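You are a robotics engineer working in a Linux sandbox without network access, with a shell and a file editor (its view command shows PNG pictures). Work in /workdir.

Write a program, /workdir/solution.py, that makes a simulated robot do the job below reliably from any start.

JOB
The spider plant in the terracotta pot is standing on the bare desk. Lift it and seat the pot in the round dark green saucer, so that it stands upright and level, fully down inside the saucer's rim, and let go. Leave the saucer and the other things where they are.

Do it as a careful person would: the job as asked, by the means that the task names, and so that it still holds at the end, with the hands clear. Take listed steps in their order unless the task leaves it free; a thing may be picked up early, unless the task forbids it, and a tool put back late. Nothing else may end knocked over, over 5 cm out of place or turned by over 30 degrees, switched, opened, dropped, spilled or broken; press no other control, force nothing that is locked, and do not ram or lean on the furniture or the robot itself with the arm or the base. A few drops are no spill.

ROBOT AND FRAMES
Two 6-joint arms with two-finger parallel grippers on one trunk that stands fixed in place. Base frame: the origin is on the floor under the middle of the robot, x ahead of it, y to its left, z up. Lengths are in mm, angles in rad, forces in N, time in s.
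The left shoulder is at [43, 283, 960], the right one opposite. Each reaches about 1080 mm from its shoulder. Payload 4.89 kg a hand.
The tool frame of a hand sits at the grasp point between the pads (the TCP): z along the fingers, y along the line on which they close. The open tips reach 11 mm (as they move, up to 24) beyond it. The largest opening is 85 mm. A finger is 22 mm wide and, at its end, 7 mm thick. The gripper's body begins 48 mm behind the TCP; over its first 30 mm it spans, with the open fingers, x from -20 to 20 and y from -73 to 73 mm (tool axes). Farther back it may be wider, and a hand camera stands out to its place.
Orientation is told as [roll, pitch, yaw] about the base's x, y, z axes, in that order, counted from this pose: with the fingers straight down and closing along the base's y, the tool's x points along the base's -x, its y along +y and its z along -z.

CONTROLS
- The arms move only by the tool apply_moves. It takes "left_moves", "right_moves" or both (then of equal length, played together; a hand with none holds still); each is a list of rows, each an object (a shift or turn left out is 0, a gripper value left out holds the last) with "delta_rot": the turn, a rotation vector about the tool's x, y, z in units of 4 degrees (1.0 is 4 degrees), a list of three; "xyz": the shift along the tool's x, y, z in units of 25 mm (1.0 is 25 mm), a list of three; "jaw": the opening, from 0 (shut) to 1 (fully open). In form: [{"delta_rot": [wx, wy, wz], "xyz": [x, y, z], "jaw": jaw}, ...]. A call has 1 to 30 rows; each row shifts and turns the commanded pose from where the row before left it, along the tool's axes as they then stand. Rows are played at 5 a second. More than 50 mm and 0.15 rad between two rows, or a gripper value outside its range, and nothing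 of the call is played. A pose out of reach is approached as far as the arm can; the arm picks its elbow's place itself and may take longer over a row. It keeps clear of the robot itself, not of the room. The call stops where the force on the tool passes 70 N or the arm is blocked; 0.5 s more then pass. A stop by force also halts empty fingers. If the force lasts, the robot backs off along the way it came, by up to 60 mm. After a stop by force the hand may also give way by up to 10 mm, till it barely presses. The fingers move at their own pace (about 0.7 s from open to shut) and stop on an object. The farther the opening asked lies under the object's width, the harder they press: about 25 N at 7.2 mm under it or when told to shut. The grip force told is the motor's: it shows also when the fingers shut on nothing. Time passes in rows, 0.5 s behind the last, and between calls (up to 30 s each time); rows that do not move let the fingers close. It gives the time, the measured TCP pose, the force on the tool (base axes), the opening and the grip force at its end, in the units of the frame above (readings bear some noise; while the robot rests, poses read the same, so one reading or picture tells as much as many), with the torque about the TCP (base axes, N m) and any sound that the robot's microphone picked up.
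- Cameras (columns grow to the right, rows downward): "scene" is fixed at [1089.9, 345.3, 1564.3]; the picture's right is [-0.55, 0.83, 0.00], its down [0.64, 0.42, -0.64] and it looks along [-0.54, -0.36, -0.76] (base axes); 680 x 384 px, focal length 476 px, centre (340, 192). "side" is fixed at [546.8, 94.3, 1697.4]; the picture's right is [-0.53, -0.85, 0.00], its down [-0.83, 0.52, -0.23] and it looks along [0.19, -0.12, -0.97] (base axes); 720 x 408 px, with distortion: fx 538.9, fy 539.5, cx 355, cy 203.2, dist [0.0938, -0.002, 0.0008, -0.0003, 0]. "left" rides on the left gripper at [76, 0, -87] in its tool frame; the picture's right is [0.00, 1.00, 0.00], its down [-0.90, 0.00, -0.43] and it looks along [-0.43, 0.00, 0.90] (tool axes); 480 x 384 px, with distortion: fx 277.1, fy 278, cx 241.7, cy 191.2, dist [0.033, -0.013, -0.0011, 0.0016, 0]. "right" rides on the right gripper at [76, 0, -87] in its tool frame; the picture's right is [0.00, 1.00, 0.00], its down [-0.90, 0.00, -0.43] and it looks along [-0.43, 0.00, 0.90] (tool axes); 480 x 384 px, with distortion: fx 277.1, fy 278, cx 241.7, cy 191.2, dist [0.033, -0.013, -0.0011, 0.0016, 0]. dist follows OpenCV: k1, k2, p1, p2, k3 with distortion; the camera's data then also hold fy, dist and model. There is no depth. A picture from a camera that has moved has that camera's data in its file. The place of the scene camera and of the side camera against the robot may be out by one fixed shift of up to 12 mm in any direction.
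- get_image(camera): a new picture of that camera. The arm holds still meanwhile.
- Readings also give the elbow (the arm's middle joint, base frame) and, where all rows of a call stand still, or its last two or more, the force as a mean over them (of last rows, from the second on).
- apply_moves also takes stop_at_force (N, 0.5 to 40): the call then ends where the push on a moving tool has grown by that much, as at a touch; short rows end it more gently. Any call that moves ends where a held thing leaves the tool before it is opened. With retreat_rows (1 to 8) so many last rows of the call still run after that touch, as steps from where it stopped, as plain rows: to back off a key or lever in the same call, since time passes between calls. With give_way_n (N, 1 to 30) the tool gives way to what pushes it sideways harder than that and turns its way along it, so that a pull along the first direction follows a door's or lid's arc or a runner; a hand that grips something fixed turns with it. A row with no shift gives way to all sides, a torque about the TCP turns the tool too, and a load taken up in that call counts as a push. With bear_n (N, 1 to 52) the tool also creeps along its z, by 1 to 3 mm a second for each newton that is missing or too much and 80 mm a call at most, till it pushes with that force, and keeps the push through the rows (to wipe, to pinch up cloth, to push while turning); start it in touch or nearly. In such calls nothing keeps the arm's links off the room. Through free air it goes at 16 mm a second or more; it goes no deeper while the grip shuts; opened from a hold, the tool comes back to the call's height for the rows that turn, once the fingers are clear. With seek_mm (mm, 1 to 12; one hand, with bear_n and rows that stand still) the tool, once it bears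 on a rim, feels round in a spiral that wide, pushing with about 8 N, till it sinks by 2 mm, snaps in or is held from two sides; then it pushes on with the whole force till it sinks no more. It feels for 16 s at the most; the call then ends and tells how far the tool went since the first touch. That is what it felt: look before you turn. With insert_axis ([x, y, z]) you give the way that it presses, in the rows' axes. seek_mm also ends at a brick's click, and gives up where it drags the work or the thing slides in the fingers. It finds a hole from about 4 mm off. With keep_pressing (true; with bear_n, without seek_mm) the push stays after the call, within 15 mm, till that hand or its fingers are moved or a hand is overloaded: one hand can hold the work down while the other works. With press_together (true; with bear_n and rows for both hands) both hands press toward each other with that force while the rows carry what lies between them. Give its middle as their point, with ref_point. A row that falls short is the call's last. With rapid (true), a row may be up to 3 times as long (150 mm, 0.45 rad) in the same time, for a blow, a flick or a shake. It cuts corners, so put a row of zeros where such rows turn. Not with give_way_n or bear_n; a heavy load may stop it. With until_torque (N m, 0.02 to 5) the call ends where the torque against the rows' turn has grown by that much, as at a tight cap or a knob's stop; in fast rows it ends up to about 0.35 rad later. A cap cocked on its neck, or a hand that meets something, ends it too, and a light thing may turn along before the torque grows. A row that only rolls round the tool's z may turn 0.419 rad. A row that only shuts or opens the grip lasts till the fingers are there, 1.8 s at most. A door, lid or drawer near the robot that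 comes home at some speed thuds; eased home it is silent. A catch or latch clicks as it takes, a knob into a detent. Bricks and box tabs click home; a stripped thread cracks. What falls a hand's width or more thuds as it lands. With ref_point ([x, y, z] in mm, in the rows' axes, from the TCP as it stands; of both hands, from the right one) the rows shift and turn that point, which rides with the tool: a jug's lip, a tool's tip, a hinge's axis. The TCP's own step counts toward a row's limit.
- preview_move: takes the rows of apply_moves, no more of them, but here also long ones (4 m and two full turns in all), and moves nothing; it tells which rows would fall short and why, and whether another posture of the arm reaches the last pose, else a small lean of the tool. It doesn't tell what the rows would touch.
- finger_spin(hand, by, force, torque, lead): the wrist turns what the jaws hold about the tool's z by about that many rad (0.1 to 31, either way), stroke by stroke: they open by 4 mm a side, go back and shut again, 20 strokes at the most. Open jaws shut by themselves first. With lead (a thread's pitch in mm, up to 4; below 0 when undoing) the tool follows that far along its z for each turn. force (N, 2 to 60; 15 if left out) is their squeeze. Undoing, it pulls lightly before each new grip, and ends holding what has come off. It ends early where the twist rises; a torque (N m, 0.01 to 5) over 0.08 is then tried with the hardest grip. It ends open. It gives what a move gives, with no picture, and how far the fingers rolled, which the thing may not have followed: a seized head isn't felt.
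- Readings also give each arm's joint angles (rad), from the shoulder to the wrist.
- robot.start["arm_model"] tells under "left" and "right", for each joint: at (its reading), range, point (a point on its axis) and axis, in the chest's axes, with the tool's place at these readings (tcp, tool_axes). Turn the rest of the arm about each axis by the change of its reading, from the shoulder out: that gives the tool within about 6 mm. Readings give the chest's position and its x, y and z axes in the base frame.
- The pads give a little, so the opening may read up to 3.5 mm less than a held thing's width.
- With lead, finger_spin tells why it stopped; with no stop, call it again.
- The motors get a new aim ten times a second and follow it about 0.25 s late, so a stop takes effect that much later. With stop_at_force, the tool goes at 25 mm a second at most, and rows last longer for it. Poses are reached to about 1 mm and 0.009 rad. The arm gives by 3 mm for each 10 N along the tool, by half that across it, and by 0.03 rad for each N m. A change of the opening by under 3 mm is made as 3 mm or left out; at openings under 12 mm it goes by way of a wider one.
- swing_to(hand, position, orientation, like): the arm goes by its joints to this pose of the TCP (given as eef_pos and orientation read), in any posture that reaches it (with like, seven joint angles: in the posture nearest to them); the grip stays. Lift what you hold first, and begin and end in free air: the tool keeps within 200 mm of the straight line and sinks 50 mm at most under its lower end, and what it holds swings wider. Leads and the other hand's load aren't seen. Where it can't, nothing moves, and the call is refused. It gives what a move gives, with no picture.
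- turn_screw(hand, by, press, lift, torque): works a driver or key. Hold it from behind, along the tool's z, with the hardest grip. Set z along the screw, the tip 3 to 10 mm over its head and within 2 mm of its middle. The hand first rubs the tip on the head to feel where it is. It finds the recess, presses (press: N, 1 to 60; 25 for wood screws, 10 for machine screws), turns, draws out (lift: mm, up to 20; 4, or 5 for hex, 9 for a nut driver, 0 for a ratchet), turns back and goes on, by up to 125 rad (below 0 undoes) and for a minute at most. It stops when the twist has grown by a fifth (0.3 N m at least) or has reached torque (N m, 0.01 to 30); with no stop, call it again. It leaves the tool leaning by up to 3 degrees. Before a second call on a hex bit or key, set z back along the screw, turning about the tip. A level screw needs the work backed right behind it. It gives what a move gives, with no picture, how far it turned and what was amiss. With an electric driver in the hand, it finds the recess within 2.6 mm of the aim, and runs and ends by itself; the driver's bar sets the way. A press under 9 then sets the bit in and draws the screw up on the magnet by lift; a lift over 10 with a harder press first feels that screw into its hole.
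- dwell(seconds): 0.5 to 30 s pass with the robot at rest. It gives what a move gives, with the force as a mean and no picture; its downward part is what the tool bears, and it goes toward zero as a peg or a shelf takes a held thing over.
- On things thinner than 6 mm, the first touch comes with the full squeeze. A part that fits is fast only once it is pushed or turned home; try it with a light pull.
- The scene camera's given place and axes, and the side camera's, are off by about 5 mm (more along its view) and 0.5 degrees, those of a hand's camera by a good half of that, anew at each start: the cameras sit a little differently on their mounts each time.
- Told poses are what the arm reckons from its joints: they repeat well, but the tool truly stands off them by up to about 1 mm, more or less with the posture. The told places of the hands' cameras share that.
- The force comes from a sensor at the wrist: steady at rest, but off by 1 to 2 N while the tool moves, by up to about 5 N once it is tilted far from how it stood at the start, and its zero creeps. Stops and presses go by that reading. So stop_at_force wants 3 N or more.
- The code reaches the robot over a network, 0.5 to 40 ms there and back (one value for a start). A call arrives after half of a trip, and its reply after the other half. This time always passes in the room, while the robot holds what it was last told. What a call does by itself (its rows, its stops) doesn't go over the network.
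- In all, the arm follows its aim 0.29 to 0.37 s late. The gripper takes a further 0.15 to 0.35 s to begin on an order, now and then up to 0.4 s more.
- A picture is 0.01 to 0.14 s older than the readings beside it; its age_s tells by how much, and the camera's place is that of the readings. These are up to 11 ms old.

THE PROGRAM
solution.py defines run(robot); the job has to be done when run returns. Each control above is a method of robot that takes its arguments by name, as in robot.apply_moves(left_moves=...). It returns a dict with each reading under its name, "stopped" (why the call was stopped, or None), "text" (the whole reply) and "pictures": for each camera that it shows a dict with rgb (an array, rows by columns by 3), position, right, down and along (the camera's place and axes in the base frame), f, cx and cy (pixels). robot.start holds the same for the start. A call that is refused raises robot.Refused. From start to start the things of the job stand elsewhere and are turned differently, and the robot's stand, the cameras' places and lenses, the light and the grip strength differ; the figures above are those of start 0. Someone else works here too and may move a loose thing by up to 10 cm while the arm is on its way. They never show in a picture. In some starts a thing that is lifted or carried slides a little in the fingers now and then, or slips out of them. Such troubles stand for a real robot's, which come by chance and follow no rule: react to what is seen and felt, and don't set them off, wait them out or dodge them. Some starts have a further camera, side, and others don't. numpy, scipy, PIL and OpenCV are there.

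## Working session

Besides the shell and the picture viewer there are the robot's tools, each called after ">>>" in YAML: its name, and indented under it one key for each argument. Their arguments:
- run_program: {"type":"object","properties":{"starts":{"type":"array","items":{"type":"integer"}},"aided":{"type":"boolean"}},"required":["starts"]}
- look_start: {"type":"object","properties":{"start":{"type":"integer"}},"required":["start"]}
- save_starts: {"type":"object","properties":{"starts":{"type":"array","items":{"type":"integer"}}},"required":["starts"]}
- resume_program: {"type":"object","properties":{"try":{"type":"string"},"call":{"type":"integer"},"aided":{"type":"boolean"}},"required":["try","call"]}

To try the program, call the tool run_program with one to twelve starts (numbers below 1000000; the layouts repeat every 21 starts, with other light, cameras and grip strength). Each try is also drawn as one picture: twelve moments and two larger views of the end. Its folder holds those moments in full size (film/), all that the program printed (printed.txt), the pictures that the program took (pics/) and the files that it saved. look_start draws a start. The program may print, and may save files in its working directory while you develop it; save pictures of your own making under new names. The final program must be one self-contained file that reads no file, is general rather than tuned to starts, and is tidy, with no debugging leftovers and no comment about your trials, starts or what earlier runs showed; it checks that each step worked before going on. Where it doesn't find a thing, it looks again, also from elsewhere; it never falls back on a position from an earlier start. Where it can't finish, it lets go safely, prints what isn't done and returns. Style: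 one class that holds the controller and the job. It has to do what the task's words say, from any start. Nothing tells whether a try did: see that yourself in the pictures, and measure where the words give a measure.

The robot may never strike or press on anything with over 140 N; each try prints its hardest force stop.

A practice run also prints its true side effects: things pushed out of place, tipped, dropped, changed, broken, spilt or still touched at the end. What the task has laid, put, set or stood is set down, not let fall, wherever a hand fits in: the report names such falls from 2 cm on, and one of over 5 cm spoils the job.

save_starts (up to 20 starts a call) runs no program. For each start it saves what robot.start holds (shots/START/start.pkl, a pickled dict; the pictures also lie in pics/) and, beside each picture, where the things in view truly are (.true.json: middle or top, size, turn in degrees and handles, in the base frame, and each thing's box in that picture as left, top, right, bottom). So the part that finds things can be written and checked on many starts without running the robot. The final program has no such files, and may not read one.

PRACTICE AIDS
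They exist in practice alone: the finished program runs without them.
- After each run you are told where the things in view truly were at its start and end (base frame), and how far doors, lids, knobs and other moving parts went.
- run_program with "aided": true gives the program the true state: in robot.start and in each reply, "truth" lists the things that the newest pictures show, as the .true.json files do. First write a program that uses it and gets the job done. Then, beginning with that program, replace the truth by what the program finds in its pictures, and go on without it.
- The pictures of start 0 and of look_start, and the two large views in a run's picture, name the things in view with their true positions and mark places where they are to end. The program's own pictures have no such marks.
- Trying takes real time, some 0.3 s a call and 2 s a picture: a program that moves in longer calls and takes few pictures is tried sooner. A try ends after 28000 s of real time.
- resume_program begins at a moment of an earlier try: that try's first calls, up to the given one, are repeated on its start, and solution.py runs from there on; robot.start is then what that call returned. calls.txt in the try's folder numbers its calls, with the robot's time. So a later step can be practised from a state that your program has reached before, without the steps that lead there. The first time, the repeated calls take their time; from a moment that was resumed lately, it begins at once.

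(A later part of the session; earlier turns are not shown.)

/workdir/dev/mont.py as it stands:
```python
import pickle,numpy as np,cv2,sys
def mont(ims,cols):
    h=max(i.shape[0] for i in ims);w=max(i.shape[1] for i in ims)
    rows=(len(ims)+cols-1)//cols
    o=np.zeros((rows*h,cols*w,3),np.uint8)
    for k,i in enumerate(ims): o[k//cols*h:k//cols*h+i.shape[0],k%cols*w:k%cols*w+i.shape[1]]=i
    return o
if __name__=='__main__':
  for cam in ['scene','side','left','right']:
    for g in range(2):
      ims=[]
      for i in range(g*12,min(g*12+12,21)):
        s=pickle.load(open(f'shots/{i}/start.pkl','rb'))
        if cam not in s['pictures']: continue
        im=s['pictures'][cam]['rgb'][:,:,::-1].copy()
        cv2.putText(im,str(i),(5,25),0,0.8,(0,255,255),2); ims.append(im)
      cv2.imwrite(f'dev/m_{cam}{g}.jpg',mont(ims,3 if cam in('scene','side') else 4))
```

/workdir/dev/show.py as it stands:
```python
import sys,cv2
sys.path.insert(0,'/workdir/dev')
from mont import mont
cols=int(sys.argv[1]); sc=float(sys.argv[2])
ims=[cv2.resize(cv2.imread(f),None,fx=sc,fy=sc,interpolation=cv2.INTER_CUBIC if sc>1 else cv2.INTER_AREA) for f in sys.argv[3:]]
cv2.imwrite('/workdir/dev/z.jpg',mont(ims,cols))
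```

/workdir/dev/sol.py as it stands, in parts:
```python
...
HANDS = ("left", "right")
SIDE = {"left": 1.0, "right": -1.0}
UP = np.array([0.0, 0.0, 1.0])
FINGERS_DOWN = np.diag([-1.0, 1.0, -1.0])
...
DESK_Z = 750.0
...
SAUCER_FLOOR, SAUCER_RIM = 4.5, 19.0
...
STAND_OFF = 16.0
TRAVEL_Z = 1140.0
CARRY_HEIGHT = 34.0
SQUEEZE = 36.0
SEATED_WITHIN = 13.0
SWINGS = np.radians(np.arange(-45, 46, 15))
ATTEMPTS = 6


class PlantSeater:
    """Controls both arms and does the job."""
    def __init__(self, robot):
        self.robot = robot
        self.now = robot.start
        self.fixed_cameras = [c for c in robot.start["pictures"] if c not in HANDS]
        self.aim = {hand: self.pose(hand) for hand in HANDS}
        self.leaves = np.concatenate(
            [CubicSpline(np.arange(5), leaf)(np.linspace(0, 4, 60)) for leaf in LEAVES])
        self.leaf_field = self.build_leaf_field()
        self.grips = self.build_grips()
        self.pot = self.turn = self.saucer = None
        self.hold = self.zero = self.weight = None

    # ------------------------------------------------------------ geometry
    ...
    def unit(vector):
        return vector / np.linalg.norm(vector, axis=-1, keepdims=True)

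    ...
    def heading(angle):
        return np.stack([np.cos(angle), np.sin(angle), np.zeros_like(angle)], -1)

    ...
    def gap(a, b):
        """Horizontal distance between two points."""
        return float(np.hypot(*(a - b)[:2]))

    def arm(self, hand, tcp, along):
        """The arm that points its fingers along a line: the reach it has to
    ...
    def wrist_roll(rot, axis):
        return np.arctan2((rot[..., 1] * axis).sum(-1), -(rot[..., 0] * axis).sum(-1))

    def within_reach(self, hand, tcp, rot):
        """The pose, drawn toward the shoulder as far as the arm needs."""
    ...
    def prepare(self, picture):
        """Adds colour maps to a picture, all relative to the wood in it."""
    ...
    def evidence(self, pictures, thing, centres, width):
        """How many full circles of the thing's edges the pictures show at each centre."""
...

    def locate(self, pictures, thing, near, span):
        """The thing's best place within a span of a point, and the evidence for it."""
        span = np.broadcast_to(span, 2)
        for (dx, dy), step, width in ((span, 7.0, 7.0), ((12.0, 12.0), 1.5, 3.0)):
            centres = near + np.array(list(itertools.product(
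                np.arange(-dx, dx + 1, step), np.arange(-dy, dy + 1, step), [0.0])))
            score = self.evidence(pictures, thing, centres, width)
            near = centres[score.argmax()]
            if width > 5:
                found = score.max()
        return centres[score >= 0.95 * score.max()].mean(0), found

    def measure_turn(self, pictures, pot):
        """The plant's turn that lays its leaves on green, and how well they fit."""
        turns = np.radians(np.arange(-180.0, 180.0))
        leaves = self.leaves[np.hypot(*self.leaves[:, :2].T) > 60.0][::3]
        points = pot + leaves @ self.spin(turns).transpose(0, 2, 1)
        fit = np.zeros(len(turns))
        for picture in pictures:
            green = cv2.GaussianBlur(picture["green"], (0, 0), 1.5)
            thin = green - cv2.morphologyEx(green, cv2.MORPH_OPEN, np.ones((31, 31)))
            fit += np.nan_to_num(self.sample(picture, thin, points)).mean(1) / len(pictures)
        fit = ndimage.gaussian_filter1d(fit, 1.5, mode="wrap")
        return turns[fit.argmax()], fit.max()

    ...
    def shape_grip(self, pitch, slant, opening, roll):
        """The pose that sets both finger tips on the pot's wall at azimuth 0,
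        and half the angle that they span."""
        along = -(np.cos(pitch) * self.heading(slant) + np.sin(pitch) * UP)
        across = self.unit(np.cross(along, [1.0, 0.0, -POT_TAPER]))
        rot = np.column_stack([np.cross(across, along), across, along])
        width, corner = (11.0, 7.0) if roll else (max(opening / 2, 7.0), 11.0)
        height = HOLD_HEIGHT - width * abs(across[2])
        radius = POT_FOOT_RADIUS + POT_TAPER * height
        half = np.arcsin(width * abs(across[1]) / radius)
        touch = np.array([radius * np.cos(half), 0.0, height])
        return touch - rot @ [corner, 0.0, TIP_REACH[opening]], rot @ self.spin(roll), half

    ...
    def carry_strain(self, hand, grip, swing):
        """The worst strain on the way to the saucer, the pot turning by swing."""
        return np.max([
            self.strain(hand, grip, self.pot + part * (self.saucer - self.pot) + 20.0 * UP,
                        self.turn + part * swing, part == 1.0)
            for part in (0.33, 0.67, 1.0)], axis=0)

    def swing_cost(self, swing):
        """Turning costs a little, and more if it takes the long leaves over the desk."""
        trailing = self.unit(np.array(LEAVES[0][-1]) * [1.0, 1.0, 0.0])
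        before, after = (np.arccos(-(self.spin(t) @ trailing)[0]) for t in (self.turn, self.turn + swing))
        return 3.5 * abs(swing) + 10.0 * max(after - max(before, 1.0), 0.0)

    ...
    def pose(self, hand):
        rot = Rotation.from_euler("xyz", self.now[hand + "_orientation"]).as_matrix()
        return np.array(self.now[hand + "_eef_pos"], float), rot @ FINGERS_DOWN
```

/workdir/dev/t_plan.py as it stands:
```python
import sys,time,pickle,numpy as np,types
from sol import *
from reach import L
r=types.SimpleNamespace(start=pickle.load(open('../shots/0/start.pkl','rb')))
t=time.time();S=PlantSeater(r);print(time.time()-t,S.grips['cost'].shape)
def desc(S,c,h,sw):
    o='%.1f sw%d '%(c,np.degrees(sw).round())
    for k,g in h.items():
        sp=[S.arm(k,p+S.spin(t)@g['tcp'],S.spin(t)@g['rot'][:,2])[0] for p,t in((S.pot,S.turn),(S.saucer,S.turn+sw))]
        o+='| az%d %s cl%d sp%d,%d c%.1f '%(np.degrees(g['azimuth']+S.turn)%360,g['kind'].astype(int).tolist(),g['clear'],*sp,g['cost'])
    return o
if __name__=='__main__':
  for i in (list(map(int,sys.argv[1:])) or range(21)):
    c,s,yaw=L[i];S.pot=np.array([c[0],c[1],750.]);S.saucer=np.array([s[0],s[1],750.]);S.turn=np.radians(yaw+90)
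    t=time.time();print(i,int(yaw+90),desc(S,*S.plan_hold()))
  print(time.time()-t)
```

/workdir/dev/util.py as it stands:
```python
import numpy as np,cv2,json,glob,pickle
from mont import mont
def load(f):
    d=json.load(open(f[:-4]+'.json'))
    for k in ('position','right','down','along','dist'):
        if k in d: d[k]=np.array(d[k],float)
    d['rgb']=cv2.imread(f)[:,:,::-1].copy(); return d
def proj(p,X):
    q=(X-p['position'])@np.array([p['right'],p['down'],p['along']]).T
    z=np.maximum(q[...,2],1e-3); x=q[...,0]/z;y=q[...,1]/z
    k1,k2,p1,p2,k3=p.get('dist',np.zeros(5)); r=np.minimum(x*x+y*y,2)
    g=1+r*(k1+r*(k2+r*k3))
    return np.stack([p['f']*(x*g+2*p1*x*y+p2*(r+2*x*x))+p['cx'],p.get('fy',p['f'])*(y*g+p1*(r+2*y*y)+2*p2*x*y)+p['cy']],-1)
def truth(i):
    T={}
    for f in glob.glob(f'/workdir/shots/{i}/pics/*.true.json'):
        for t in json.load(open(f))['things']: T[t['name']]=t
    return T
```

```bash
cd /workdir/dev; python3 - <<'E'
s=open('sol.py').read()
a=s.index("    def locate(self");b=s.index("    def measure_turn")
s=s[:a]+'''    def locate(self, pictures, thing, near, span, depth=0.0):
        """The thing's best place within a span of a point, and up to a depth
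        under it, with the evidence for it."""
        def scores(middle, spans, step, width):
            counts = np.ceil(np.array(spans) / step)
            centres = middle + step * np.array(list(itertools.product(
                *(np.arange(-count, count + 1) for count in counts))))
            return centres, self.evidence(pictures, thing, centres, width)

        centres, rough = scores(near - depth / 2 * UP, (*np.broadcast_to(span, 2), depth / 2), 7.0, 7.0)
        centres, fine = scores(centres[rough.argmax()], (10.0, 10.0, min(depth, 8.0)), 2.0, 3.0)
        return centres[fine >= 0.93 * fine.max()].mean(0), rough.max()

'''+s[b:]
s=s.replace("        self.hold = self.zero = self.weight = None\n","        self.hold = self.zero = self.offsets = self.weight = self.origin = None\n")
s=s.replace('ATTEMPTS = 6\n','ATTEMPTS = 6\nWORKSPACE = np.array([800.0, 0.0, DESK_Z]), (280.0, 700.0)\nCLEARLY_SEEN = 0.35\n')
s+='''
    def force(self, hand):
        return np.array(self.now[hand + "_ft_force"], float) - self.zero[hand]

    def play(self, waypoints, **options):
        """Takes the commanded poses through the waypoints; tells whether nothing stopped them."""
        for first in range(0, len(waypoints), 30):
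            moves = {}
            for waypoint in waypoints[first:first + 30]:
                for hand, (tcp, rot) in waypoint.items():
                    at, axes = self.aim[hand]
                    turn = Rotation.from_matrix(axes.T @ rot).as_rotvec()
                    moves.setdefault(hand + "_moves", []).append(
                        {"xyz": (axes.T @ (tcp - at) / 25).tolist(),
                         "delta_rot": (np.degrees(turn) / 4).tolist()})
                    self.aim[hand] = tcp, rot
            self.now = self.robot.apply_moves(**moves, **options)
            if self.now["stopped"]:
                self.aim = {hand: self.pose(hand) for hand in HANDS}
                return False
        return True

    def straight_path(self, hand, goal, count):
        """Poses on a straight line to a goal, the last joint never passing its end stop."""
        ends = self.pose(hand), goal
        rolls = [self.wrist_roll(rot, self.arm(hand, tcp, rot[:, 2])[1]) for tcp, rot in ends]
        tcps = np.linspace(ends[0][0], goal[0], count + 1)
        alongs = self.unit(np.linspace(ends[0][1][:, 2], goal[1][:, 2], count + 1))
        axes = self.arm(hand, tcps, alongs)[1]
        rots = np.stack([-axes, np.cross(axes, alongs), alongs], -1)
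        return tcps, rots @ self.spin(np.linspace(*rolls, count + 1))

    def travel(self, goals, guard=None):
        """Moves empty hands straight to their goals; tells whether they arrived."""
        count, step = 1, 10.0 if guard else 35.0
        for hand, goal in goals.items():
            self.aim[hand] = self.pose(hand)
            tcps, rots = self.straight_path(hand, goal, 20)
            turns = Rotation.from_matrix(rots[:-1].transpose(0, 2, 1) @ rots[1:]).magnitude()
            count = max(count, np.linalg.norm(tcps[-1] - tcps[0]) / step, 20 * turns.max() / 0.11)
        count = int(np.ceil(count))
        paths = {hand: self.straight_path(hand, goal, count) for hand, goal in goals.items()}
        waypoints = [{hand: (tcps[i], rots[i]) for hand, (tcps, rots) in paths.items()}
                     for i in range(1, count + 1)]
        free = self.play(waypoints, **({"stop_at_force": guard} if guard else {}))
        return free and all(np.linalg.norm(self.pose(hand)[0] - goal[0]) < 8.0
                            for hand, goal in goals.items())

    def nudge(self, shifts, count=1):
        """Shifts the commanded poses, whatever load the hands bear."""
        start = dict(self.aim)
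        return self.play([{hand: (start[hand][0] + shift * i / count, start[hand][1])
                           for hand, shift in shifts.items()} for i in range(1, count + 1)])

    def set_jaws(self, openings):
        self.now = self.robot.apply_moves(
            **{hand + "_moves": [{"jaw": opening / 85}] * 4 for hand, opening in openings.items()})
        self.require(all(abs(self.now[hand + "_width"] - opening) < 6.0
                         for hand, opening in openings.items()), "the fingers are not free")

    @staticmethod
    def require(condition, trouble):
        if not condition:
            raise RuntimeError(trouble)

    # ------------------------------------------------------------- looking

    def rise(self):
        """Takes both hands up over the leaves, stepping back if anything is in the way."""
        for _ in range(4):
            poses = {hand: self.pose(hand) for hand in HANDS}
            goals = {hand: self.within_reach(hand, tcp + (TRAVEL_Z - tcp[2]) * UP, rot)
                     for hand, (tcp, rot) in poses.items() if tcp[2] < TRAVEL_Z - 10.0}
            if not goals or self.travel(goals, guard=10.0):
                return
            poses = {hand: self.pose(hand) for hand in goals}
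            self.travel({hand: self.within_reach(hand, tcp - 40.0 * rot[:, 2] - 5.0 * UP, rot)
                         for hand, (tcp, rot) in poses.items()}, guard=15.0)
        self.require(False, "the hands cannot rise")

    def look_down(self, place):
        """A picture of a place from the nearer hand, with the other out of its way."""
        hand, other = HANDS if place[1] > 0 else HANDS[::-1]
        aside = np.array([480.0, 420.0 * SIDE[other], TRAVEL_Z + 20.0])
        above = np.array([place[0] - 110.0, place[1], TRAVEL_Z + 20.0])
        for name, tcp in ((other, aside), (hand, above)):
            if self.gap(self.pose(name)[0], tcp) > 10.0:
                self.require(self.travel({name: self.within_reach(name, tcp, FINGERS_DOWN)}),
                             "the way over the desk is blocked")
        return self.snap([hand])

    def guesses(self, thing, cameras):
        """Where each of the cameras makes the thing out, the likeliest place first."""
        found = [self.locate([picture], thing, *WORKSPACE) for picture in self.snap(cameras)]
        return [place for place, score in sorted(found, key=lambda f: -f[1]) if score > 0.15]

    def find(self, thing):
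        """The thing's place and a close picture of it, searching the desk if need be."""
        middle = WORKSPACE[0]
        sweep = [middle + [0.0, y, 0.0] for y in (250.0, -250.0, 0.0, 500.0, -500.0)]
        for place in self.guesses(thing, self.fixed_cameras) + sweep:
            for _ in range(3):
                pictures = self.look_down(place)
                seen, score = self.locate(pictures, thing, place, 200.0)
                if score < CLEARLY_SEEN:
                    break
                if self.gap(seen, place) < 70.0:
                    return seen, pictures
                place = seen
        self.require(False, "the %s is not to be seen" % thing)

    def survey(self):
        self.rise()
        self.set_jaws({hand: 85 for hand in HANDS})
        self.saucer, _ = self.find("saucer")
        self.pot, pictures = self.find("pot")
        self.turn, fit = self.measure_turn(pictures, self.pot)
        if fit < 0.3:
            pictures += self.look_down(self.pot - [120.0, 0.0, 0.0])
            self.turn, fit = self.measure_turn(pictures, self.pot)
        self.require(fit > 0.15, "the leaves are not to be seen")

    def check_pot(self):
        """Makes sure that the pot still stands where the hands are heading."""
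        seen, score = self.locate(self.snap(HANDS), "pot", self.pot, 35.0)
        self.require(score > CLEARLY_SEEN and self.gap(seen, self.pot) < 14.0, "the pot has moved")
        self.pot = seen

    # ------------------------------------------------------------- holding

    def stations(self, name):
        """Poses on the hands' way to the pot: "near" or "far" from its wall, or "high" above."""
        spin, poses = self.spin(self.turn), {}
        for hand, grip in self.hold.items():
            tcp = self.pot + spin @ (grip["tcp"] + grip["near" if name == "near" else "far"])
            if name == "high":
                tcp[2] = TRAVEL_Z
            poses[hand] = self.within_reach(hand, tcp, spin @ grip["rot"])
        return poses

    def inward(self, hand):
        """The direction in which a hand presses: toward the other's finger tips."""
        line = self.unit(self.heading(self.hold["right"]["azimuth"] + self.turn)
                         - self.heading(self.hold["left"]["azimuth"] + self.turn))
        return SIDE[hand] * line

    def pushes(self):
        return np.array([-self.force(hand) @ self.inward(hand) for hand in HANDS])

    def load(self):
        return -sum(self.force(hand)[2] for hand in HANDS)

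    def approach(self):
        """Brings the hands down beside the pot, looking at it on the way."""
        high = self.stations("high")
        for hand in sorted(HANDS, key=lambda name: self.gap(self.pose(name)[0], self.pot)):
            self.require(self.travel({hand: high[hand]}), "the way over the desk is blocked")
        self.check_pot()
        self.set_jaws({hand: grip["opening"] for hand, grip in self.hold.items()})
        for name in ("far", "near"):
            self.require(self.travel(self.stations(name), guard=7.0), "a hand met something")
            self.check_pot()

    def squeeze(self):
        """Feels for the wall with each hand, then presses with both."""
        self.require(self.travel(self.stations("near")), "a hand met something")
        self.now = self.robot.dwell(seconds=0.5)
        self.zero = {hand: np.array(self.now[hand + "_ft_force"], float) for hand in HANDS}
        gone = np.zeros(2)
        for _ in range(24):
            pushes = self.pushes()
            if pushes.mean() > SQUEEZE - 2.0:
                break
            if pushes.min() < 3.0:
                steps = np.where(pushes < 3.0, np.where(gone < STAND_OFF - 8.0, 4.0, 2.0), 0.0)
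            else:
                steps = np.clip(0.3 * (SQUEEZE - pushes), 0.0, 4.0)
            gone += steps
            self.require(gone.max() < STAND_OFF + 35.0, "the hands do not feel the pot")
            self.require(self.nudge({hand: step * self.inward(hand) for hand, step in zip(HANDS, steps)}),
                         "a hand met something")
        spin = self.spin(self.turn)
        short = sum((self.pot + spin @ grip["tcp"] - self.pose(hand)[0]) @ self.inward(hand)
                    for hand, grip in self.hold.items())
        self.require(self.pushes().mean() > SQUEEZE - 5.0 and abs(short) < 15.0,
                     "the hands do not bear on the pot's wall")
        self.check_pot()
        self.note_offsets()
        self.origin = self.pot

    def note_offsets(self):
        self.offsets = {hand: (self.pose(hand)[0] - self.pot) @ self.spin(self.turn) for hand in HANDS}

    def held_places(self):
        """Where each hand's reading puts the pot."""
        return {hand: self.pose(hand)[0] - self.spin(self.turn) @ self.offsets[hand] for hand in HANDS}

    def bear(self, shift, swing=0.0):
        """Shifts and turns the held pot once, keeping it level and the squeeze even."""
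        count = int(np.ceil(max(np.linalg.norm(shift) / 12.0, abs(swing) / 0.04, 1.0)))
        tighten = np.clip(0.25 * (SQUEEZE - self.pushes().mean()), -1.0, 3.0)
        waypoints = [{} for _ in range(count)]
        for hand, place in self.held_places().items():
            tcp, rot = self.aim[hand]
            inward, error = self.inward(hand), self.pot - place
            trim = np.clip(0.6 * (error - (error @ inward) * inward), -3.0, 3.0) + tighten * inward
            for i, waypoint in enumerate(waypoints):
                part = (i + 1) / count
                spin = self.spin(part * swing)
                waypoint[hand] = self.pot + part * shift + spin @ (tcp + part * trim - self.pot), spin @ rot
        free = self.play(waypoints)
        self.turn += swing
        self.pot = np.mean(list(self.held_places().values()), axis=0)
        self.require(free, "the arms were stopped: %s" % self.now["stopped"])

    def carry(self, place, swing=0.0):
        """Takes the held pot over a place in short legs, feeling after each that all is well."""
        goal = np.array([place[0], place[1], DESK_Z + CARRY_HEIGHT])
        legs = int(np.ceil(max(np.linalg.norm(goal - self.pot) / 60.0, abs(swing) / 0.2)))
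        for left in [*range(legs, 0, -1), 1]:
            part = swing / left
            self.bear((goal - self.pot) / left, part)
            swing -= part
            self.require(self.load() > 0.6 * self.weight, "the pot has slipped")
            drag = sum(self.force(hand) for hand in HANDS)
            self.require(np.hypot(*drag[:2]) < 14.0, "the pot has caught on something")
        self.require(np.linalg.norm(goal - self.pot) < 6.0, "the arms fall short")

    def lift(self):
        self.bear(14.0 * UP)
        self.weight = self.load()
        self.require(self.weight > 10.0, "the pot has not come up")
        self.carry(self.pot)

    def lower(self):
        """Lowers the held pot until something else bears it."""
        if self.load() > 0.6 * self.weight:
            self.bear(min(DESK_Z + SAUCER_RIM + 5.0 - self.pot[2], 0.0) * UP)
        for _ in range(25):
            if self.load() < 2.0:
                return
            self.bear(-np.clip(0.12 * self.load(), 1.0, 3.0) * UP)

    def release(self):
        """Takes the hands off the pot's wall and back from it."""
        self.offsets = None
        self.nudge({hand: -(STAND_OFF + 0.3 * max(push, 0.0)) * self.inward(hand)
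                    for hand, push in zip(HANDS, self.pushes())}, count=8)
        self.travel(self.stations("far"), guard=10.0)

    # ------------------------------------------------------------- the job

    def sight_from_hold(self):
        """Finds the held pot in the hands and the saucer on the desk anew;
        tells whether the hands' own cameras see the saucer."""
        pictures = self.snap(HANDS)
        seen, score = self.locate(pictures, "pot", self.pot + 4.0 * UP, 14.0, depth=24.0)
        self.require(score > CLEARLY_SEEN, "the pot has slipped")
        if seen[2] > self.pot[2] - 5.0:
            seen[2] = self.pot[2]
        self.pot = seen
        self.note_offsets()
        seen, score = self.locate(pictures, "saucer", self.saucer, 130.0)
        if score > 0.2:
            self.saucer = seen
            return True
        for place in self.guesses("saucer", self.fixed_cameras)[:1]:
            if self.gap(place, self.saucer) > 30.0:
                self.saucer = place
        return False

    def best_swing(self):
        """The turn with which the present hold best reaches the saucer, and its cost."""
        costs = [self.swing_cost(swing) + sum(self.carry_strain(hand, grip, swing)
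                                              for hand, grip in self.hold.items()) for swing in SWINGS]
        return SWINGS[np.argmin(costs)], min(costs)

    def bring_over_saucer(self):
        """Carries the pot until the pictures show it right over the saucer."""
        distance = self.gap(self.pot, self.saucer)
        if distance > 260.0:
            part = 1.0 - 200.0 / distance
            self.carry(self.pot + part * (self.saucer - self.pot), part * self.best_swing()[0])
        for _ in range(6):
            if self.sight_from_hold() and self.gap(self.pot, self.saucer) < 4.0:
                return
            self.carry(self.pot)
            swing, cost = self.best_swing()
            self.require(cost < 60.0, "the saucer is out of this hold's reach")
            self.carry(self.saucer, swing)
        self.require(False, "the pot does not come over the saucer")

    def seated(self, pictures):
        """Whether the pictures show the pot in the middle of the saucer."""
        floor = np.array([*self.pot[:2], DESK_Z + SAUCER_FLOOR])
        pot, pot_score = self.locate(pictures, "pot", floor, 35.0)
        saucer, saucer_score = self.locate(pictures, "saucer", self.saucer, 35.0)
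        return pot_score > CLEARLY_SEEN and saucer_score > 0.2 and self.gap(pot, saucer) < SEATED_WITHIN

    def attempt(self):
        self.survey()
        _, self.hold, _ = self.plan_hold()
        self.approach()
        self.squeeze()
        self.lift()
        self.bring_over_saucer()
        self.lower()
        self.release()
        self.require(self.seated(self.snap(HANDS)), "the pot does not sit in the saucer")
        self.hold = None
        self.rise()

    def let_go(self):
        """Sets a held pot down on a flat spot and takes the hands away."""
        if self.offsets:
            if self.weight and self.load() > 0.6 * self.weight:
                self.lower()
            self.release()
        self.hold = self.weight = None

    def run(self):
        for _ in range(ATTEMPTS):
            try:
                self.attempt()
                print("The pot sits in the saucer.")
                return
            except (RuntimeError, self.robot.Refused) as trouble:
                print("Starting over:", trouble)
                self.let_go()
        print("Not done: the pot does not sit in the saucer.")


def run(robot):
    PlantSeater(robot).run()
'''
open('sol.py','w').write(s)
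E
cat > dbg.py <<'E'


class Dbg(PlantSeater):
    T={}
    def log(s,*a):
        open('log.txt','a').write('%.0f '%s.now['clock']+' '.join(str(x) for x in a)+'\n')
    def snap(s,cams):
        ps=[]
        for c in cams:
            o=s.robot.get_image(camera=c); ps.append(s.prepare(o['pictures'][c]))
            t=o.get('truth') or []
            if isinstance(t,dict): t=t.get('things',[])
            for x in t:
                k={'spider plant':'pot','saucer':'saucer','plant saucer':'saucer'}.get(x['name'])
                if k: s.T[k]=x
        return ps
    def tru(s,k):
        x=s.T.get(k)
        if not x: return ''
        return 'true %s %s'%(x.get('centre') or x.get('top'),(x['foot_top_z'][0],x['tilt'],x['yaw']+90) if k=='pot' else '')
    def locate(s,p,thing,near,span,depth=0.):
        r=super().locate(p,thing,near,span,depth); s.log('locate',thing,len(p),r[0].round(1),round(r[1],2),s.tru(thing)); return r
    def measure_turn(s,p,pot):
        r=super().measure_turn(p,pot); s.log('turn',np.degrees(r[0]).round(),round(r[1],2)); return r
    def plan_hold(s,*a):
        r=super().plan_hold(*a); s.log('plan %.1f sw%d'%(r[0],np.degrees(r[2]).round()),*['| az%d %s cl%d'%(np.degrees(g['azimuth']+s.turn)%360,g['kind'].astype(int).tolist(),g['clear']) for g in r[1].values()]); return r
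    def state(s):
        return 'push %s load %.1f F %s T %s w %s'%(s.pushes().round(1),s.load(),[s.force(h).round().tolist() for h in HANDS],[round(float(np.linalg.norm(s.now[h+'_ft_torque'])),1) for h in HANDS],[s.now[h+'_width'] for h in HANDS])
    def nudge(s,*a,**k):
        r=super().nudge(*a,**k); s.log('nudge',s.state()); return r
    def bear(s,shift,swing=0.):
        try: super().bear(shift,swing)
        finally: s.log('bear',s.pot.round(1),'t%.0f'%np.degrees(s.turn),'d',np.subtract(*s.held_places().values()).round(1),s.state())
    def travel(s,goals,guard=None):
        r=super().travel(goals,guard)
        if not r: s.log('TRAVEL FAILED',{h:(g[0].round(),s.pose(h)[0]) for h,g in goals.items()},s.now['stopped'],s.now['text'][:600])
        return r
    def require(s,c,t):
        if not c: s.log('TROUBLE',t)
        PlantSeater.require(c,t)
def run(robot):
    Dbg(robot).run()
E
cat sol.py dbg.py > ../solution.py; cat > t_vis.py <<'E'
from t_plan import *
from util import truth
R={}
for i in range(40):
    T=truth(i);st=pickle.load(open(f'../shots/{i}/start.pkl','rb'))
    tr={'pot':np.array([*T['spider plant']['centre'][:2],750.]),'saucer':np.array([*T['saucer']['top'][:2],750.])}
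    for n in('scene','side'):
        p=S.prepare(st['pictures'][n])
        for k in tr:
            t=time.time();e,sc=S.locate([p],k,*WORKSPACE); R.setdefault((n,k),[]).append((S.gap(e,tr[k]),sc,i))
            if k=='pot' and S.gap(e,tr[k])<30:
                a,f=S.measure_turn([p],e); R.setdefault((n,'turn'),[]).append((abs((np.degrees(a)-T['spider plant']['yaw']+90)%360-180),f,i))
for k,v in R.items():
    v=np.array(v);print(k,np.percentile(v[:,0],[50,90,100]).round(1),np.percentile(v[:,1],[0,10,50]).round(2),v[v[:,0]>25].round(2).tolist())
print(time.time()-t)
E
python3 t_vis.py
```

```text
1.5660617351531982 (120, 309)
('scene', 'pot') [ 9.8 16.7 24.9] [0.53 0.65 0.94] []
('scene', 'turn') [1. 2. 3.] [0.35 0.39 0.53] []
('scene', 'saucer') [ 8.6 18.9 24.1] [0.83 0.96 1.  ] []
('side', 'pot') [ 8.3 12.1 16. ] [0.83 0.98 1.12] []
('side', 'turn') [1. 1. 2.] [0.36 0.46 0.53] []
('side', 'saucer') [ 7.7 11.7 15.3] [0.89 0.99 1.  ] []
0.19877028465270996
```

>>> run_program:
  starts: [13,15]
  aided: true

```text
start 13: the program ran to its end; ended at 303 s after 120 calls; force stops 0; side effects: none; picture: runs/009_start13/film.png
truly, at the start (base frame, mm): spider plant middle [800.0, 271.0, 846.0], turned -16.0 degrees; saucer top [799.0, -309.0, 754.0], turned 88.0 degrees; spider plant leaf seven middle [690.0, 222.0, 958.0], turned to 0.3 degrees (shut -50.0, open 12.0); spider plant leaf one middle [603.0, 115.0, 942.0], turned to 0.1 degrees (shut -50.0, open 12.0); spider plant leaf eight middle [740.0, 200.0, 971.0], turned to 0.4 degrees (shut -50.0, open 12.0); spider plant leaf nine middle [753.0, 200.0, 985.0], turned to 0.3 degrees (shut -50.0, open 12.0); spider plant leaf five middle [629.0, 139.0, 878.0], turned to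 0.2 degrees (shut -50.0, open 12.0); spider plant leaf six middle [649.0, 145.0, 881.0], turned to 0.2 degrees (shut -50.0, open 12.0); spider plant leaf ten middle [815.0, 272.0, 1021.0], turned to 0.2 degrees (shut -50.0, open 12.0); spider plant leaf four middle [642.0, 144.0, 876.0], turned to 0.3 degrees (shut -50.0, open 12.0); long dead leaf middle [709.0, 178.0, 853.0], turned -16.0 degrees; spider plant leaf twenty-one middle [779.0, 304.0, 938.0], turned to 0.2 degrees (shut -50.0, open 12.0); spider plant leaf two middle [627.0, 115.0, 883.0], turned to 0.3 degrees (shut -50.0, open 12.0); spider plant leaf eleven middle [822.0, 298.0, 1016.0], turned to 0.2 degrees (shut -50.0, open 12.0); spider plant leaf nineteen middle [797.0, 282.0, 949.0], turned to 0.2 degrees (shut -50.0, open 12.0); spider plant leaf three middle [681.0, 133.0, 887.0], turned to 0.3 degrees (shut -50.0, open 12.0)
truly, at the end (base frame, mm): spider plant middle [800.0, 271.0, 846.0], turned -16.0 degrees; saucer top [799.0, -309.0, 754.0], turned 88.0 degrees; spider plant leaf seventeen middle [807.0, 104.0, 882.0], turned to -0.6 degrees (shut -50.0, open 12.0); spider plant leaf sixteen middle [803.0, 121.0, 886.0], turned to 0.3 degrees (shut -50.0, open 12.0); spider plant leaf three middle [681.0, 133.0, 887.0], turned to 0.3 degrees (shut -50.0, open 12.0); withered leaf end middle [724.0, 152.0, 868.0], turned to 0.0 degrees (shut -60.0, open 60.0); long dead leaf middle [709.0, 178.0, 853.0], turned -16.0 degrees; thin dead leaf middle [799.0, 161.0, 871.0], turned -16.0 degrees; spider plant leaf eighteen middle [828.0, 114.0, 891.0], turned to 0.3 degrees (shut -50.0, open 12.0); spider plant leaf two middle [627.0, 115.0, 883.0], turned to 0.3 degrees (shut -50.0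, open 12.0); spider plant leaf six middle [649.0, 145.0, 881.0], turned to 0.2 degrees (shut -50.0, open 12.0); spider plant leaf four middle [642.0, 144.0, 876.0], turned to 0.3 degrees (shut -50.0, open 12.0); spider plant leaf twenty-one middle [779.0, 304.0, 938.0], turned to 0.2 degrees (shut -50.0, open 12.0); spider plant leaf twenty middle [815.0, 294.0, 938.0], turned to 0.2 degrees (shut -50.0, open 12.0); spider plant leaf five middle [629.0, 139.0, 878.0], turned to 0.2 degrees (shut -50.0, open 12.0); spider plant leaf one middle [603.0, 115.0, 942.0], turned to 0.1 degrees (shut -50.0, open 12.0)
truly, parts that move: spider plant leaf seven turns from -50 (shut) to 12 (open) degrees: 0.3 at the start, 0.3 to 0.3 on the way, 0.3 at the end; spider plant leaf one turns from -50 (shut) to 12 (open) degrees: 0.1 at the start, 0.1 to 0.1 on the way, 0.1 at the end; spider plant leaf eight turns from -50 (shut) to 12 (open) degrees: 0.4 at the start, 0.4 to 0.4 on the way, 0.4 at the end; spider plant leaf nine turns from -50 (shut) to 12 (open) degrees: 0.3 at the start, 0.3 to 0.3 on the way, 0.3 at the end; spider plant leaf five turns from -50 (shut) to 12 (open) degrees: 0.2 at the start, 0.2 to 0.2 on the way, 0.2 at the end; spider plant leaf six turns from -50 (shut) to 12 (open) degrees: 0.2 at the start, 0.2 to 0.2 on the way, 0.2 at the end; spider plant leaf ten turns from -50 (shut) to 12 (open) degrees: 0.2 at the start, 0.2 to 0.2 on the way, 0.2 at the end; spider plant leaf four turns from -50 (shut) to 12 (open) degrees: 0.3 at the start, 0.3 to 0.3 on the way, 0.3 at the end
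Starting over: the pot has moved
Starting over: the pot has moved
Starting over: the pot has moved
Starting over: the pot has moved
Starting over: the pot has moved
Starting over: the pot has moved
Not done: the pot does not sit in the saucer.

start 15: the program ran to its end; ended at 351 s after 157 calls; force stops 0; side effects: none; picture: runs/009_start15/film.png
truly, at the start (base frame, mm): spider plant middle [843.0, 238.0, 846.0], turned -53.0 degrees; saucer top [848.0, -444.0, 754.0], turned -95.0 degrees; plant saucer middle [848.0, -444.0, 760.0], turned -95.0 degrees; spider plant leaf one middle [592.0, 229.0, 942.0], turned to 0.1 degrees (shut -50.0, open 12.0)
truly, at the end (base frame, mm): spider plant middle [841.0, 235.0, 846.0], turned -55.0 degrees; saucer top [848.0, -444.0, 754.0], turned -95.0 degrees; spider plant leaf fourteen middle [880.0, 181.0, 947.0], turned to -0.0 degrees (shut -50.0, open 12.0); spider plant leaf fifteen middle [810.0, 103.0, 930.0], turned to 0.0 degrees (shut -50.0, open 12.0); spider plant leaf thirteen middle [868.0, 179.0, 969.0], turned to -0.0 degrees (shut -50.0, open 12.0); spider plant leaf twelve middle [851.0, 159.0, 987.0], turned to -0.1 degrees (shut -50.0, open 12.0); spider plant leaf twenty-one middle [845.0, 274.0, 938.0], turned to -0.0 degrees (shut -50.0, open 12.0); spider plant leaf seven middle [724.0, 267.0, 958.0], turned to -0.1 degrees (shut -50.0, open 12.0); spider plant leaf eighteen middle [763.0, 96.0, 891.0], turned to -0.0 degrees (shut -50.0, open 12.0); thin dead leaf middle [771.0, 151.0, 871.0], turned -55.0 degrees; spider plant leaf nineteen middle [845.0, 246.0, 950.0], turned to 0.0 degrees (shut -50.0, open 12.0); spider plant leaf twenty middle [867.0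, 244.0, 938.0], turned to -0.0 degrees (shut -50.0, open 12.0); spider plant leaf sixteen middle [749.0, 117.0, 886.0], turned to -0.0 degrees (shut -50.0, open 12.0); spider plant leaf seventeen middle [742.0, 102.0, 881.0], turned to -0.0 degrees (shut -50.0, open 12.0); spider plant leaf eight middle [750.0, 218.0, 972.0], turned to 0.1 degrees (shut -50.0, open 12.0); long dead leaf middle [712.0, 220.0, 853.0], turned -55.0 degrees
truly, parts that move: spider plant leaf one turns from -50 (shut) to 12 (open) degrees: 0.1 at the start, -0.2 to 0.1 on the way, -0.2 at the end; spider plant leaf seven turns from -50 (shut) to 12 (open) degrees: 0.2 at the start, -0.1 to 0.2 on the way, -0.1 at the end; spider plant leaf two turns from -50 (shut) to 12 (open) degrees: 0.3 at the start, -0.1 to 0.3 on the way, -0.1 at the end; spider plant leaf five turns from -50 (shut) to 12 (open) degrees: 0.2 at the start, -0.2 to 0.2 on the way, -0.2 at the end; spider plant leaf four turns from -50 (shut) to 12 (open) degrees: 0.3 at the start, -0.1 to 0.3 on the way, -0.1 at the end; spider plant leaf six turns from -50 (shut) to 12 (open) degrees: 0.2 at the start, -0.1 to 0.2 on the way, -0.1 at the end; spider plant leaf eight turns from -50 (shut) to 12 (open) degrees: 0.4 at the start, 0.1 to 0.4 on the way, 0.1 at the end; spider plant leaf nine turns from -50 (shut) to 12 (open) degrees: 0.2 at the start, 0 to 0.2 on the way, 0 at the end
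Starting over: the hands do not bear on the pot's wall
Starting over: the pot has moved
Starting over: the pot has moved
Starting over: the pot has moved
Starting over: the pot has moved
Starting over: the pot has moved
Not done: the pot does not sit in the saucer.
```

```bash
cd /workdir; head -16 runs/009_start13/log.txt | cut -c1-200; echo; head -42 runs/009_start15/log.txt | cut -c1-200; ls runs/009_start13/pics | head -30 | grep png | tr '\n' ' '
```

```text
8 locate saucer 1 [ 800.7 -313.7  750. ] 1.0 true [799.0, -309.0, 754.0] 
8 locate saucer 1 [ 804.3 -305.3  750. ] 1.0 true [799.0, -309.0, 754.0] 
12 locate saucer 1 [ 796.3 -315.3  750. ] 1.0 true [799.0, -309.0, 760.0] 
12 locate pot 1 [799.6 258.6 750. ] 0.93 true [800.0, 271.0, 846.0] (750.0, 0, 74.0)
12 locate pot 1 [801.3 273.7 750. ] 1.05 true [800.0, 271.0, 846.0] (750.0, 0, 74.0)
19 locate pot 1 [800.3 269.7 750. ] 1.12 true [800.0, 271.0, 846.0] (750.0, 0, 74.0)
19 turn 75.0 0.52
19 plan 8.7 sw0 | az75 [35, 15, 85, 0, 75] cl24 | az255 [15, 0, 0, 90, 75] cl19
30 locate pot 2 [794.8 262.7 750. ] 1.61 true [800.0, 271.0, 846.0] (750.0, 0, 74.0)
42 locate pot 2 [794.8 264.7 750. ] 0.25 true [800.0, 271.0, 846.0] (750.0, 0, 74.0)
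42 TROUBLE the pot has moved
53 locate saucer 1 [ 801. -314.  750.] 0.99 true [799.0, -309.0, 754.0] 
53 locate saucer 1 [ 804.3 -305.3  750. ] 1.0 true [799.0, -309.0, 754.0] 
62 locate saucer 1 [ 796. -316.  750.] 1.0 true [799.0, -309.0, 760.0] 
62 locate pot 1 [799.7 259.  750. ] 0.94 true [800.0, 271.0, 846.0] (750.0, 0, 74.0)
62 locate pot 1 [801.3 273.7 750. ] 1.04 true [800.0, 271.0, 846.0] (750.0, 0, 74.0)

7 locate saucer 1 [ 848.6 -451.8  750. ] 0.96 true [848.0, -444.0, 760.0] 
7 locate saucer 1 [ 838.4 -448.   750. ] 0.98 true [848.0, -444.0, 760.0] 
10 locate saucer 1 [ 844.4 -445.   750. ] 1.0 true [848.0, -444.0, 760.0] 
10 locate pot 1 [841.2 234.5 750. ] 0.53 true [843.0, 238.0, 846.0] (750.0, 0, 37.0)
10 locate pot 1 [834. 233. 750.] 0.98 true [843.0, 238.0, 846.0] (750.0, 0, 37.0)
18 locate pot 1 [842.3 237.3 750. ] 1.14 true [843.0, 238.0, 846.0] (750.0, 0, 37.0)
18 turn 38.0 0.45
18 plan 16.8 sw-15 | az116 [25, 30, 45, 0, 75] cl50 | az296 [35, -30, 0, 90, 75] cl20
29 locate pot 2 [841.3 236.3 750. ] 1.33 true [843.0, 238.0, 846.0] (750.0, 0, 37.0)
41 locate pot 2 [840.3 236.3 750. ] 0.5 true [843.0, 238.0, 846.0] (750.0, 0, 37.0)
45 locate pot 2 [843.7 238.1 750. ] 0.37 true [843.0, 238.0, 846.0] (750.0, 0, 37.0)
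48 nudge push [ 8.6 -0.5] load 0.8 F [[-5.0, 7.0, -0.0], [-0.0, 0.0, -0.0]] T [0.2, 0.2] w [45.5, 0.0]
49 nudge push [8.3 0.7] load 1.7 F [[-5.0, 7.0, -1.0], [1.0, -0.0, -0.0]] T [0.2, 0.2] w [45.5, 0.0]
49 nudge push [8.7 4.6] load 2.3 F [[-5.0, 7.0, -1.0], [3.0, -4.0, -1.0]] T [0.2, 0.1] w [45.5, 0.0]
51 nudge push [18.4 13.3] load 5.1 F [[-11.0, 15.0, -4.0], [6.0, -12.0, -1.0]] T [0.3, 0.1] w [43.8, 0.0]
52 nudge push [26.6 21.2] load 6.8 F [[-15.0, 22.0, -6.0], [8.0, -20.0, -1.0]] T [0.5, 0.1] w [44.1, 0.0]
53 nudge push [34.5 27.3] load 7.2 F [[-18.0, 30.0, -6.0], [12.0, -24.0, -1.0]] T [0.5, 0.1] w [44.8, 0.0]
54 nudge push [36.9 33.4] load 7.4 F [[-19.0, 32.0, -6.0], [13.0, -31.0, -2.0]] T [0.5, 0.1] w [44.8, 0.0]
54 TROUBLE the hands do not bear on the pot's wall
55 TRAVEL FAILED {'left': (array([ 778.,  343., 1140.]), array([777.4, 344.2, 894.2])), 'right': (array([ 862.,  106., 1140.]), array([887.1, 121.3, 903.9]))} stopped in row 2 (right hand): the force 
left_eef_pos: [777.4, 344.2, 894.2]
left_orientation: [0.898, -0.761, -1.658]
left_ft_force: [-5.8, 2.2, -0.2]
left_ft_torque: [0.15, 0.17, -0.04]
left_width: 42.7
left_gripper_force: 2.4
left_joint angles: [-0.333, 0.728, 0.0, 1.95, 3.55, 0.78, -1.225]
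left_elbow: [329.9, 506.0, 1277.1]
right_eef_pos: [887.1, 121.3, 903.9]
right_orientation: [0.842, -0.48, 0.307]
right_ft_force: [0.8, -5.2, 1.7]
right_ft_torque: [0.12, -0.07, -0.16]
right_width: 0.0
right_gripper_force: 34.8
right_joint angles: [0.251, 1.23, 0.0, 0.588, 2.239, 0.703, -0.077]
right_elbow: [446.1, -314.0, 1102.0]
le
70 locate saucer 1 [ 848. -452.  750.] 0.96 true [848.0, -444.0, 754.0] 
70 locate saucer 1 [ 836. -449.  750.] 0.57 true [848.0, -444.0, 754.0] 
79 locate saucer 1 [ 844.5 -445.   750. ] 1.0 true [848.0, -444.0, 760.0] 
79 locate pot 1 [837. 236. 750.] 0.56 true [840.0, 236.0, 846.0] (750.0, 0, 35.0)
79 locate pot 1 [831. 231. 750.] 0.88 true [840.0, 236.0, 846.0] (750.0, 0, 35.0)
000_left.png 000_right.png 000_scene.png 000_side.png 004_scene.png 005_side.png 008_right.png 009_scene.png 010_side.png 014_left.png 018_left.png 019_right.png 024_left.png 025_right.png 029_scene.png 
```

```bash
cd /workdir; A=runs/009_start13/pics; B=runs/009_start15/pics; ls $B | grep png | sed -n 5,22p | tr '\n' ' '; python3 dev/show.py 4 1 $A/018_left.png $A/019_right.png $A/024_left.png $A/025_right.png $(ls $B/*_left.png $B/*_right.png | sort | sed -n 7,10p)
```

```text
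004_scene.png 005_side.png 008_right.png 009_scene.png 010_side.png 014_left.png 018_left.png 019_right.png 024_left.png 025_right.png 027_left.png 028_right.png 046_scene.png 047_side.png 051_right.png 052_scene.png 053_side.png 057_left.png 
```

View /workdir/dev/z.jpg

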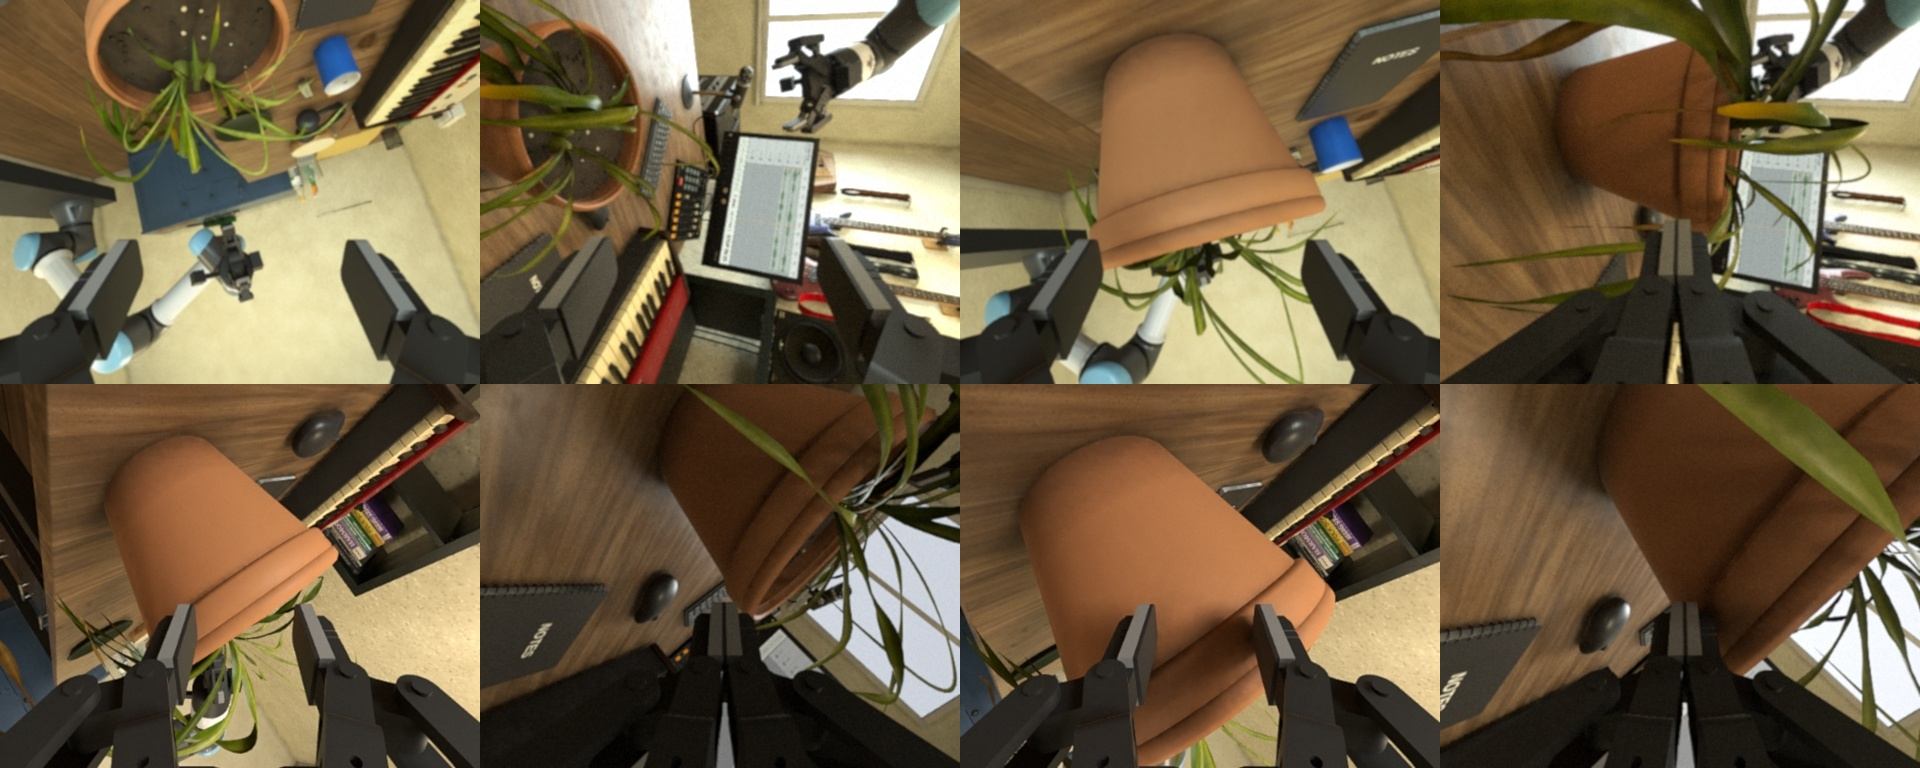

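```bash
cd /workdir/dev; sed -i 's/across = self.unit(np.cross(along, \[1.0, 0.0, -POT_TAPER\]))/across = self.unit(np.cross([1.0, 0.0, -POT_TAPER], along))/' sol.py; python3 t_plan.py; cat sol.py dbg.py > ../solution.py
```

```text
2.682408332824707 (120, 315)
0 0 0.5 sw0 | az87 [25, 0, 85, 0, 75] cl55 sp88,154 c0.2 | az267 [25, 0, 85, 0, 75] cl24 sp89,199 c0.2 
1 0 0.5 sw0 | az81 [35, 0, 85, 0, 75] cl53 sp100,194 c0.2 | az261 [25, 0, 85, 0, 75] cl25 sp130,318 c0.2 
2 11 0.5 sw0 | az92 [25, 0, 85, 0, 75] cl53 sp161,155 c0.2 | az272 [25, 0, 85, 0, 75] cl25 sp104,142 c0.2 
3 -8 0.5 sw0 | az88 [35, 0, 85, 0, 75] cl39 sp94,138 c0.2 | az267 [25, 0, 85, 0, 75] cl32 sp55,177 c0.2 
4 0 3.3 sw0 | az90 [35, 15, 85, 0, 75] cl41 sp125,44 c1.1 | az258 [25, 0, 85, 0, 75] cl23 sp50,154 c0.3 
5 0 0.5 sw0 | az81 [35, 0, 85, 0, 75] cl53 sp99,56 c0.2 | az261 [25, 0, 85, 0, 75] cl25 sp129,215 c0.2 
6 16 0.9 sw0 | az93 [25, 0, 85, 0, 75] cl51 sp193,47 c0.2 | az274 [25, 0, 85, 0, 35] cl23 sp119,83 c0.7 
7 45 5.2 sw-30 | az129 [25, 0, 85, 0, 75] cl56 sp426,43 c0.4 | az306 [25, -15, 85, 0, 35] cl20 sp63,135 c2.5 
8 0 0.5 sw0 | az87 [25, 0, 85, 0, 75] cl55 sp88,94 c0.2 | az267 [25, 0, 85, 0, 75] cl24 sp89,178 c0.2 
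9 18 0.9 sw0 | az96 [25, 0, 85, 0, 75] cl51 sp221,95 c0.2 | az276 [25, 0, 85, 0, 35] cl23 sp130,84 c0.7 
10 21 0.5 sw0 | az102 [25, 0, 85, 0, 75] cl53 sp276,181 c0.2 | az282 [25, 0, 85, 0, 75] cl25 sp91,111 c0.2 
11 35 2.7 sw0 | az116 [35, 0, 85, 0, 75] cl53 sp326,220 c0.2 | az296 [25, -15, 85, 0, 35] cl20 sp65,87 c2.5 
12 -2 1.2 sw0 | az88 [25, 15, 85, 0, 75] cl46 sp162,49 c1.0 | az268 [25, 0, 85, 0, 75] cl27 sp73,91 c0.2 
13 74 7.3 sw0 | az77 [25, 15, 85, 0, 75] cl42 sp127,47 c1.0 | az253 [25, 0, 0, -90, 75] cl20 sp155,231 c5.5 
14 2 0.9 sw0 | az86 [35, 0, 85, 0, 35] cl56 sp79,105 c0.7 | az266 [25, 0, 85, 0, 75] cl25 sp47,187 c0.2 
15 37 12.9 sw-15 | az124 [25, 15, 45, 0, 75] cl65 sp351,28 c5.3 | az303 [35, -45, 45, 0, 75] cl23 sp30,124 c6.7 
16 0 0.5 sw0 | az81 [25, 0, 85, 0, 75] cl53 sp95,191 c0.2 | az261 [25, 0, 85, 0, 75] cl25 sp156,322 c0.2 
17 0 0.5 sw0 | az90 [25, 0, 85, 0, 75] cl53 sp71,86 c0.2 | az270 [25, 0, 85, 0, 75] cl27 sp49,106 c0.2 
18 88 5.8 sw0 | az88 [35, 0, 85, 0, 75] cl41 sp98,156 c0.2 | az268 [25, 0, 0, -90, 75] cl20 sp47,191 c5.5 
19 80 5.8 sw0 | az80 [25, 0, 85, 0, 75] cl41 sp146,53 c0.2 | az260 [25, 0, 0, -90, 75] cl20 sp225,216 c5.5 
20 0 0.5 sw0 | az81 [25, 0, 85, 0, 75] cl53 sp163,52 c0.2 | az261 [25, 0, 85, 0, 75] cl25 sp222,208 c0.2 
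2.809089183807373
```

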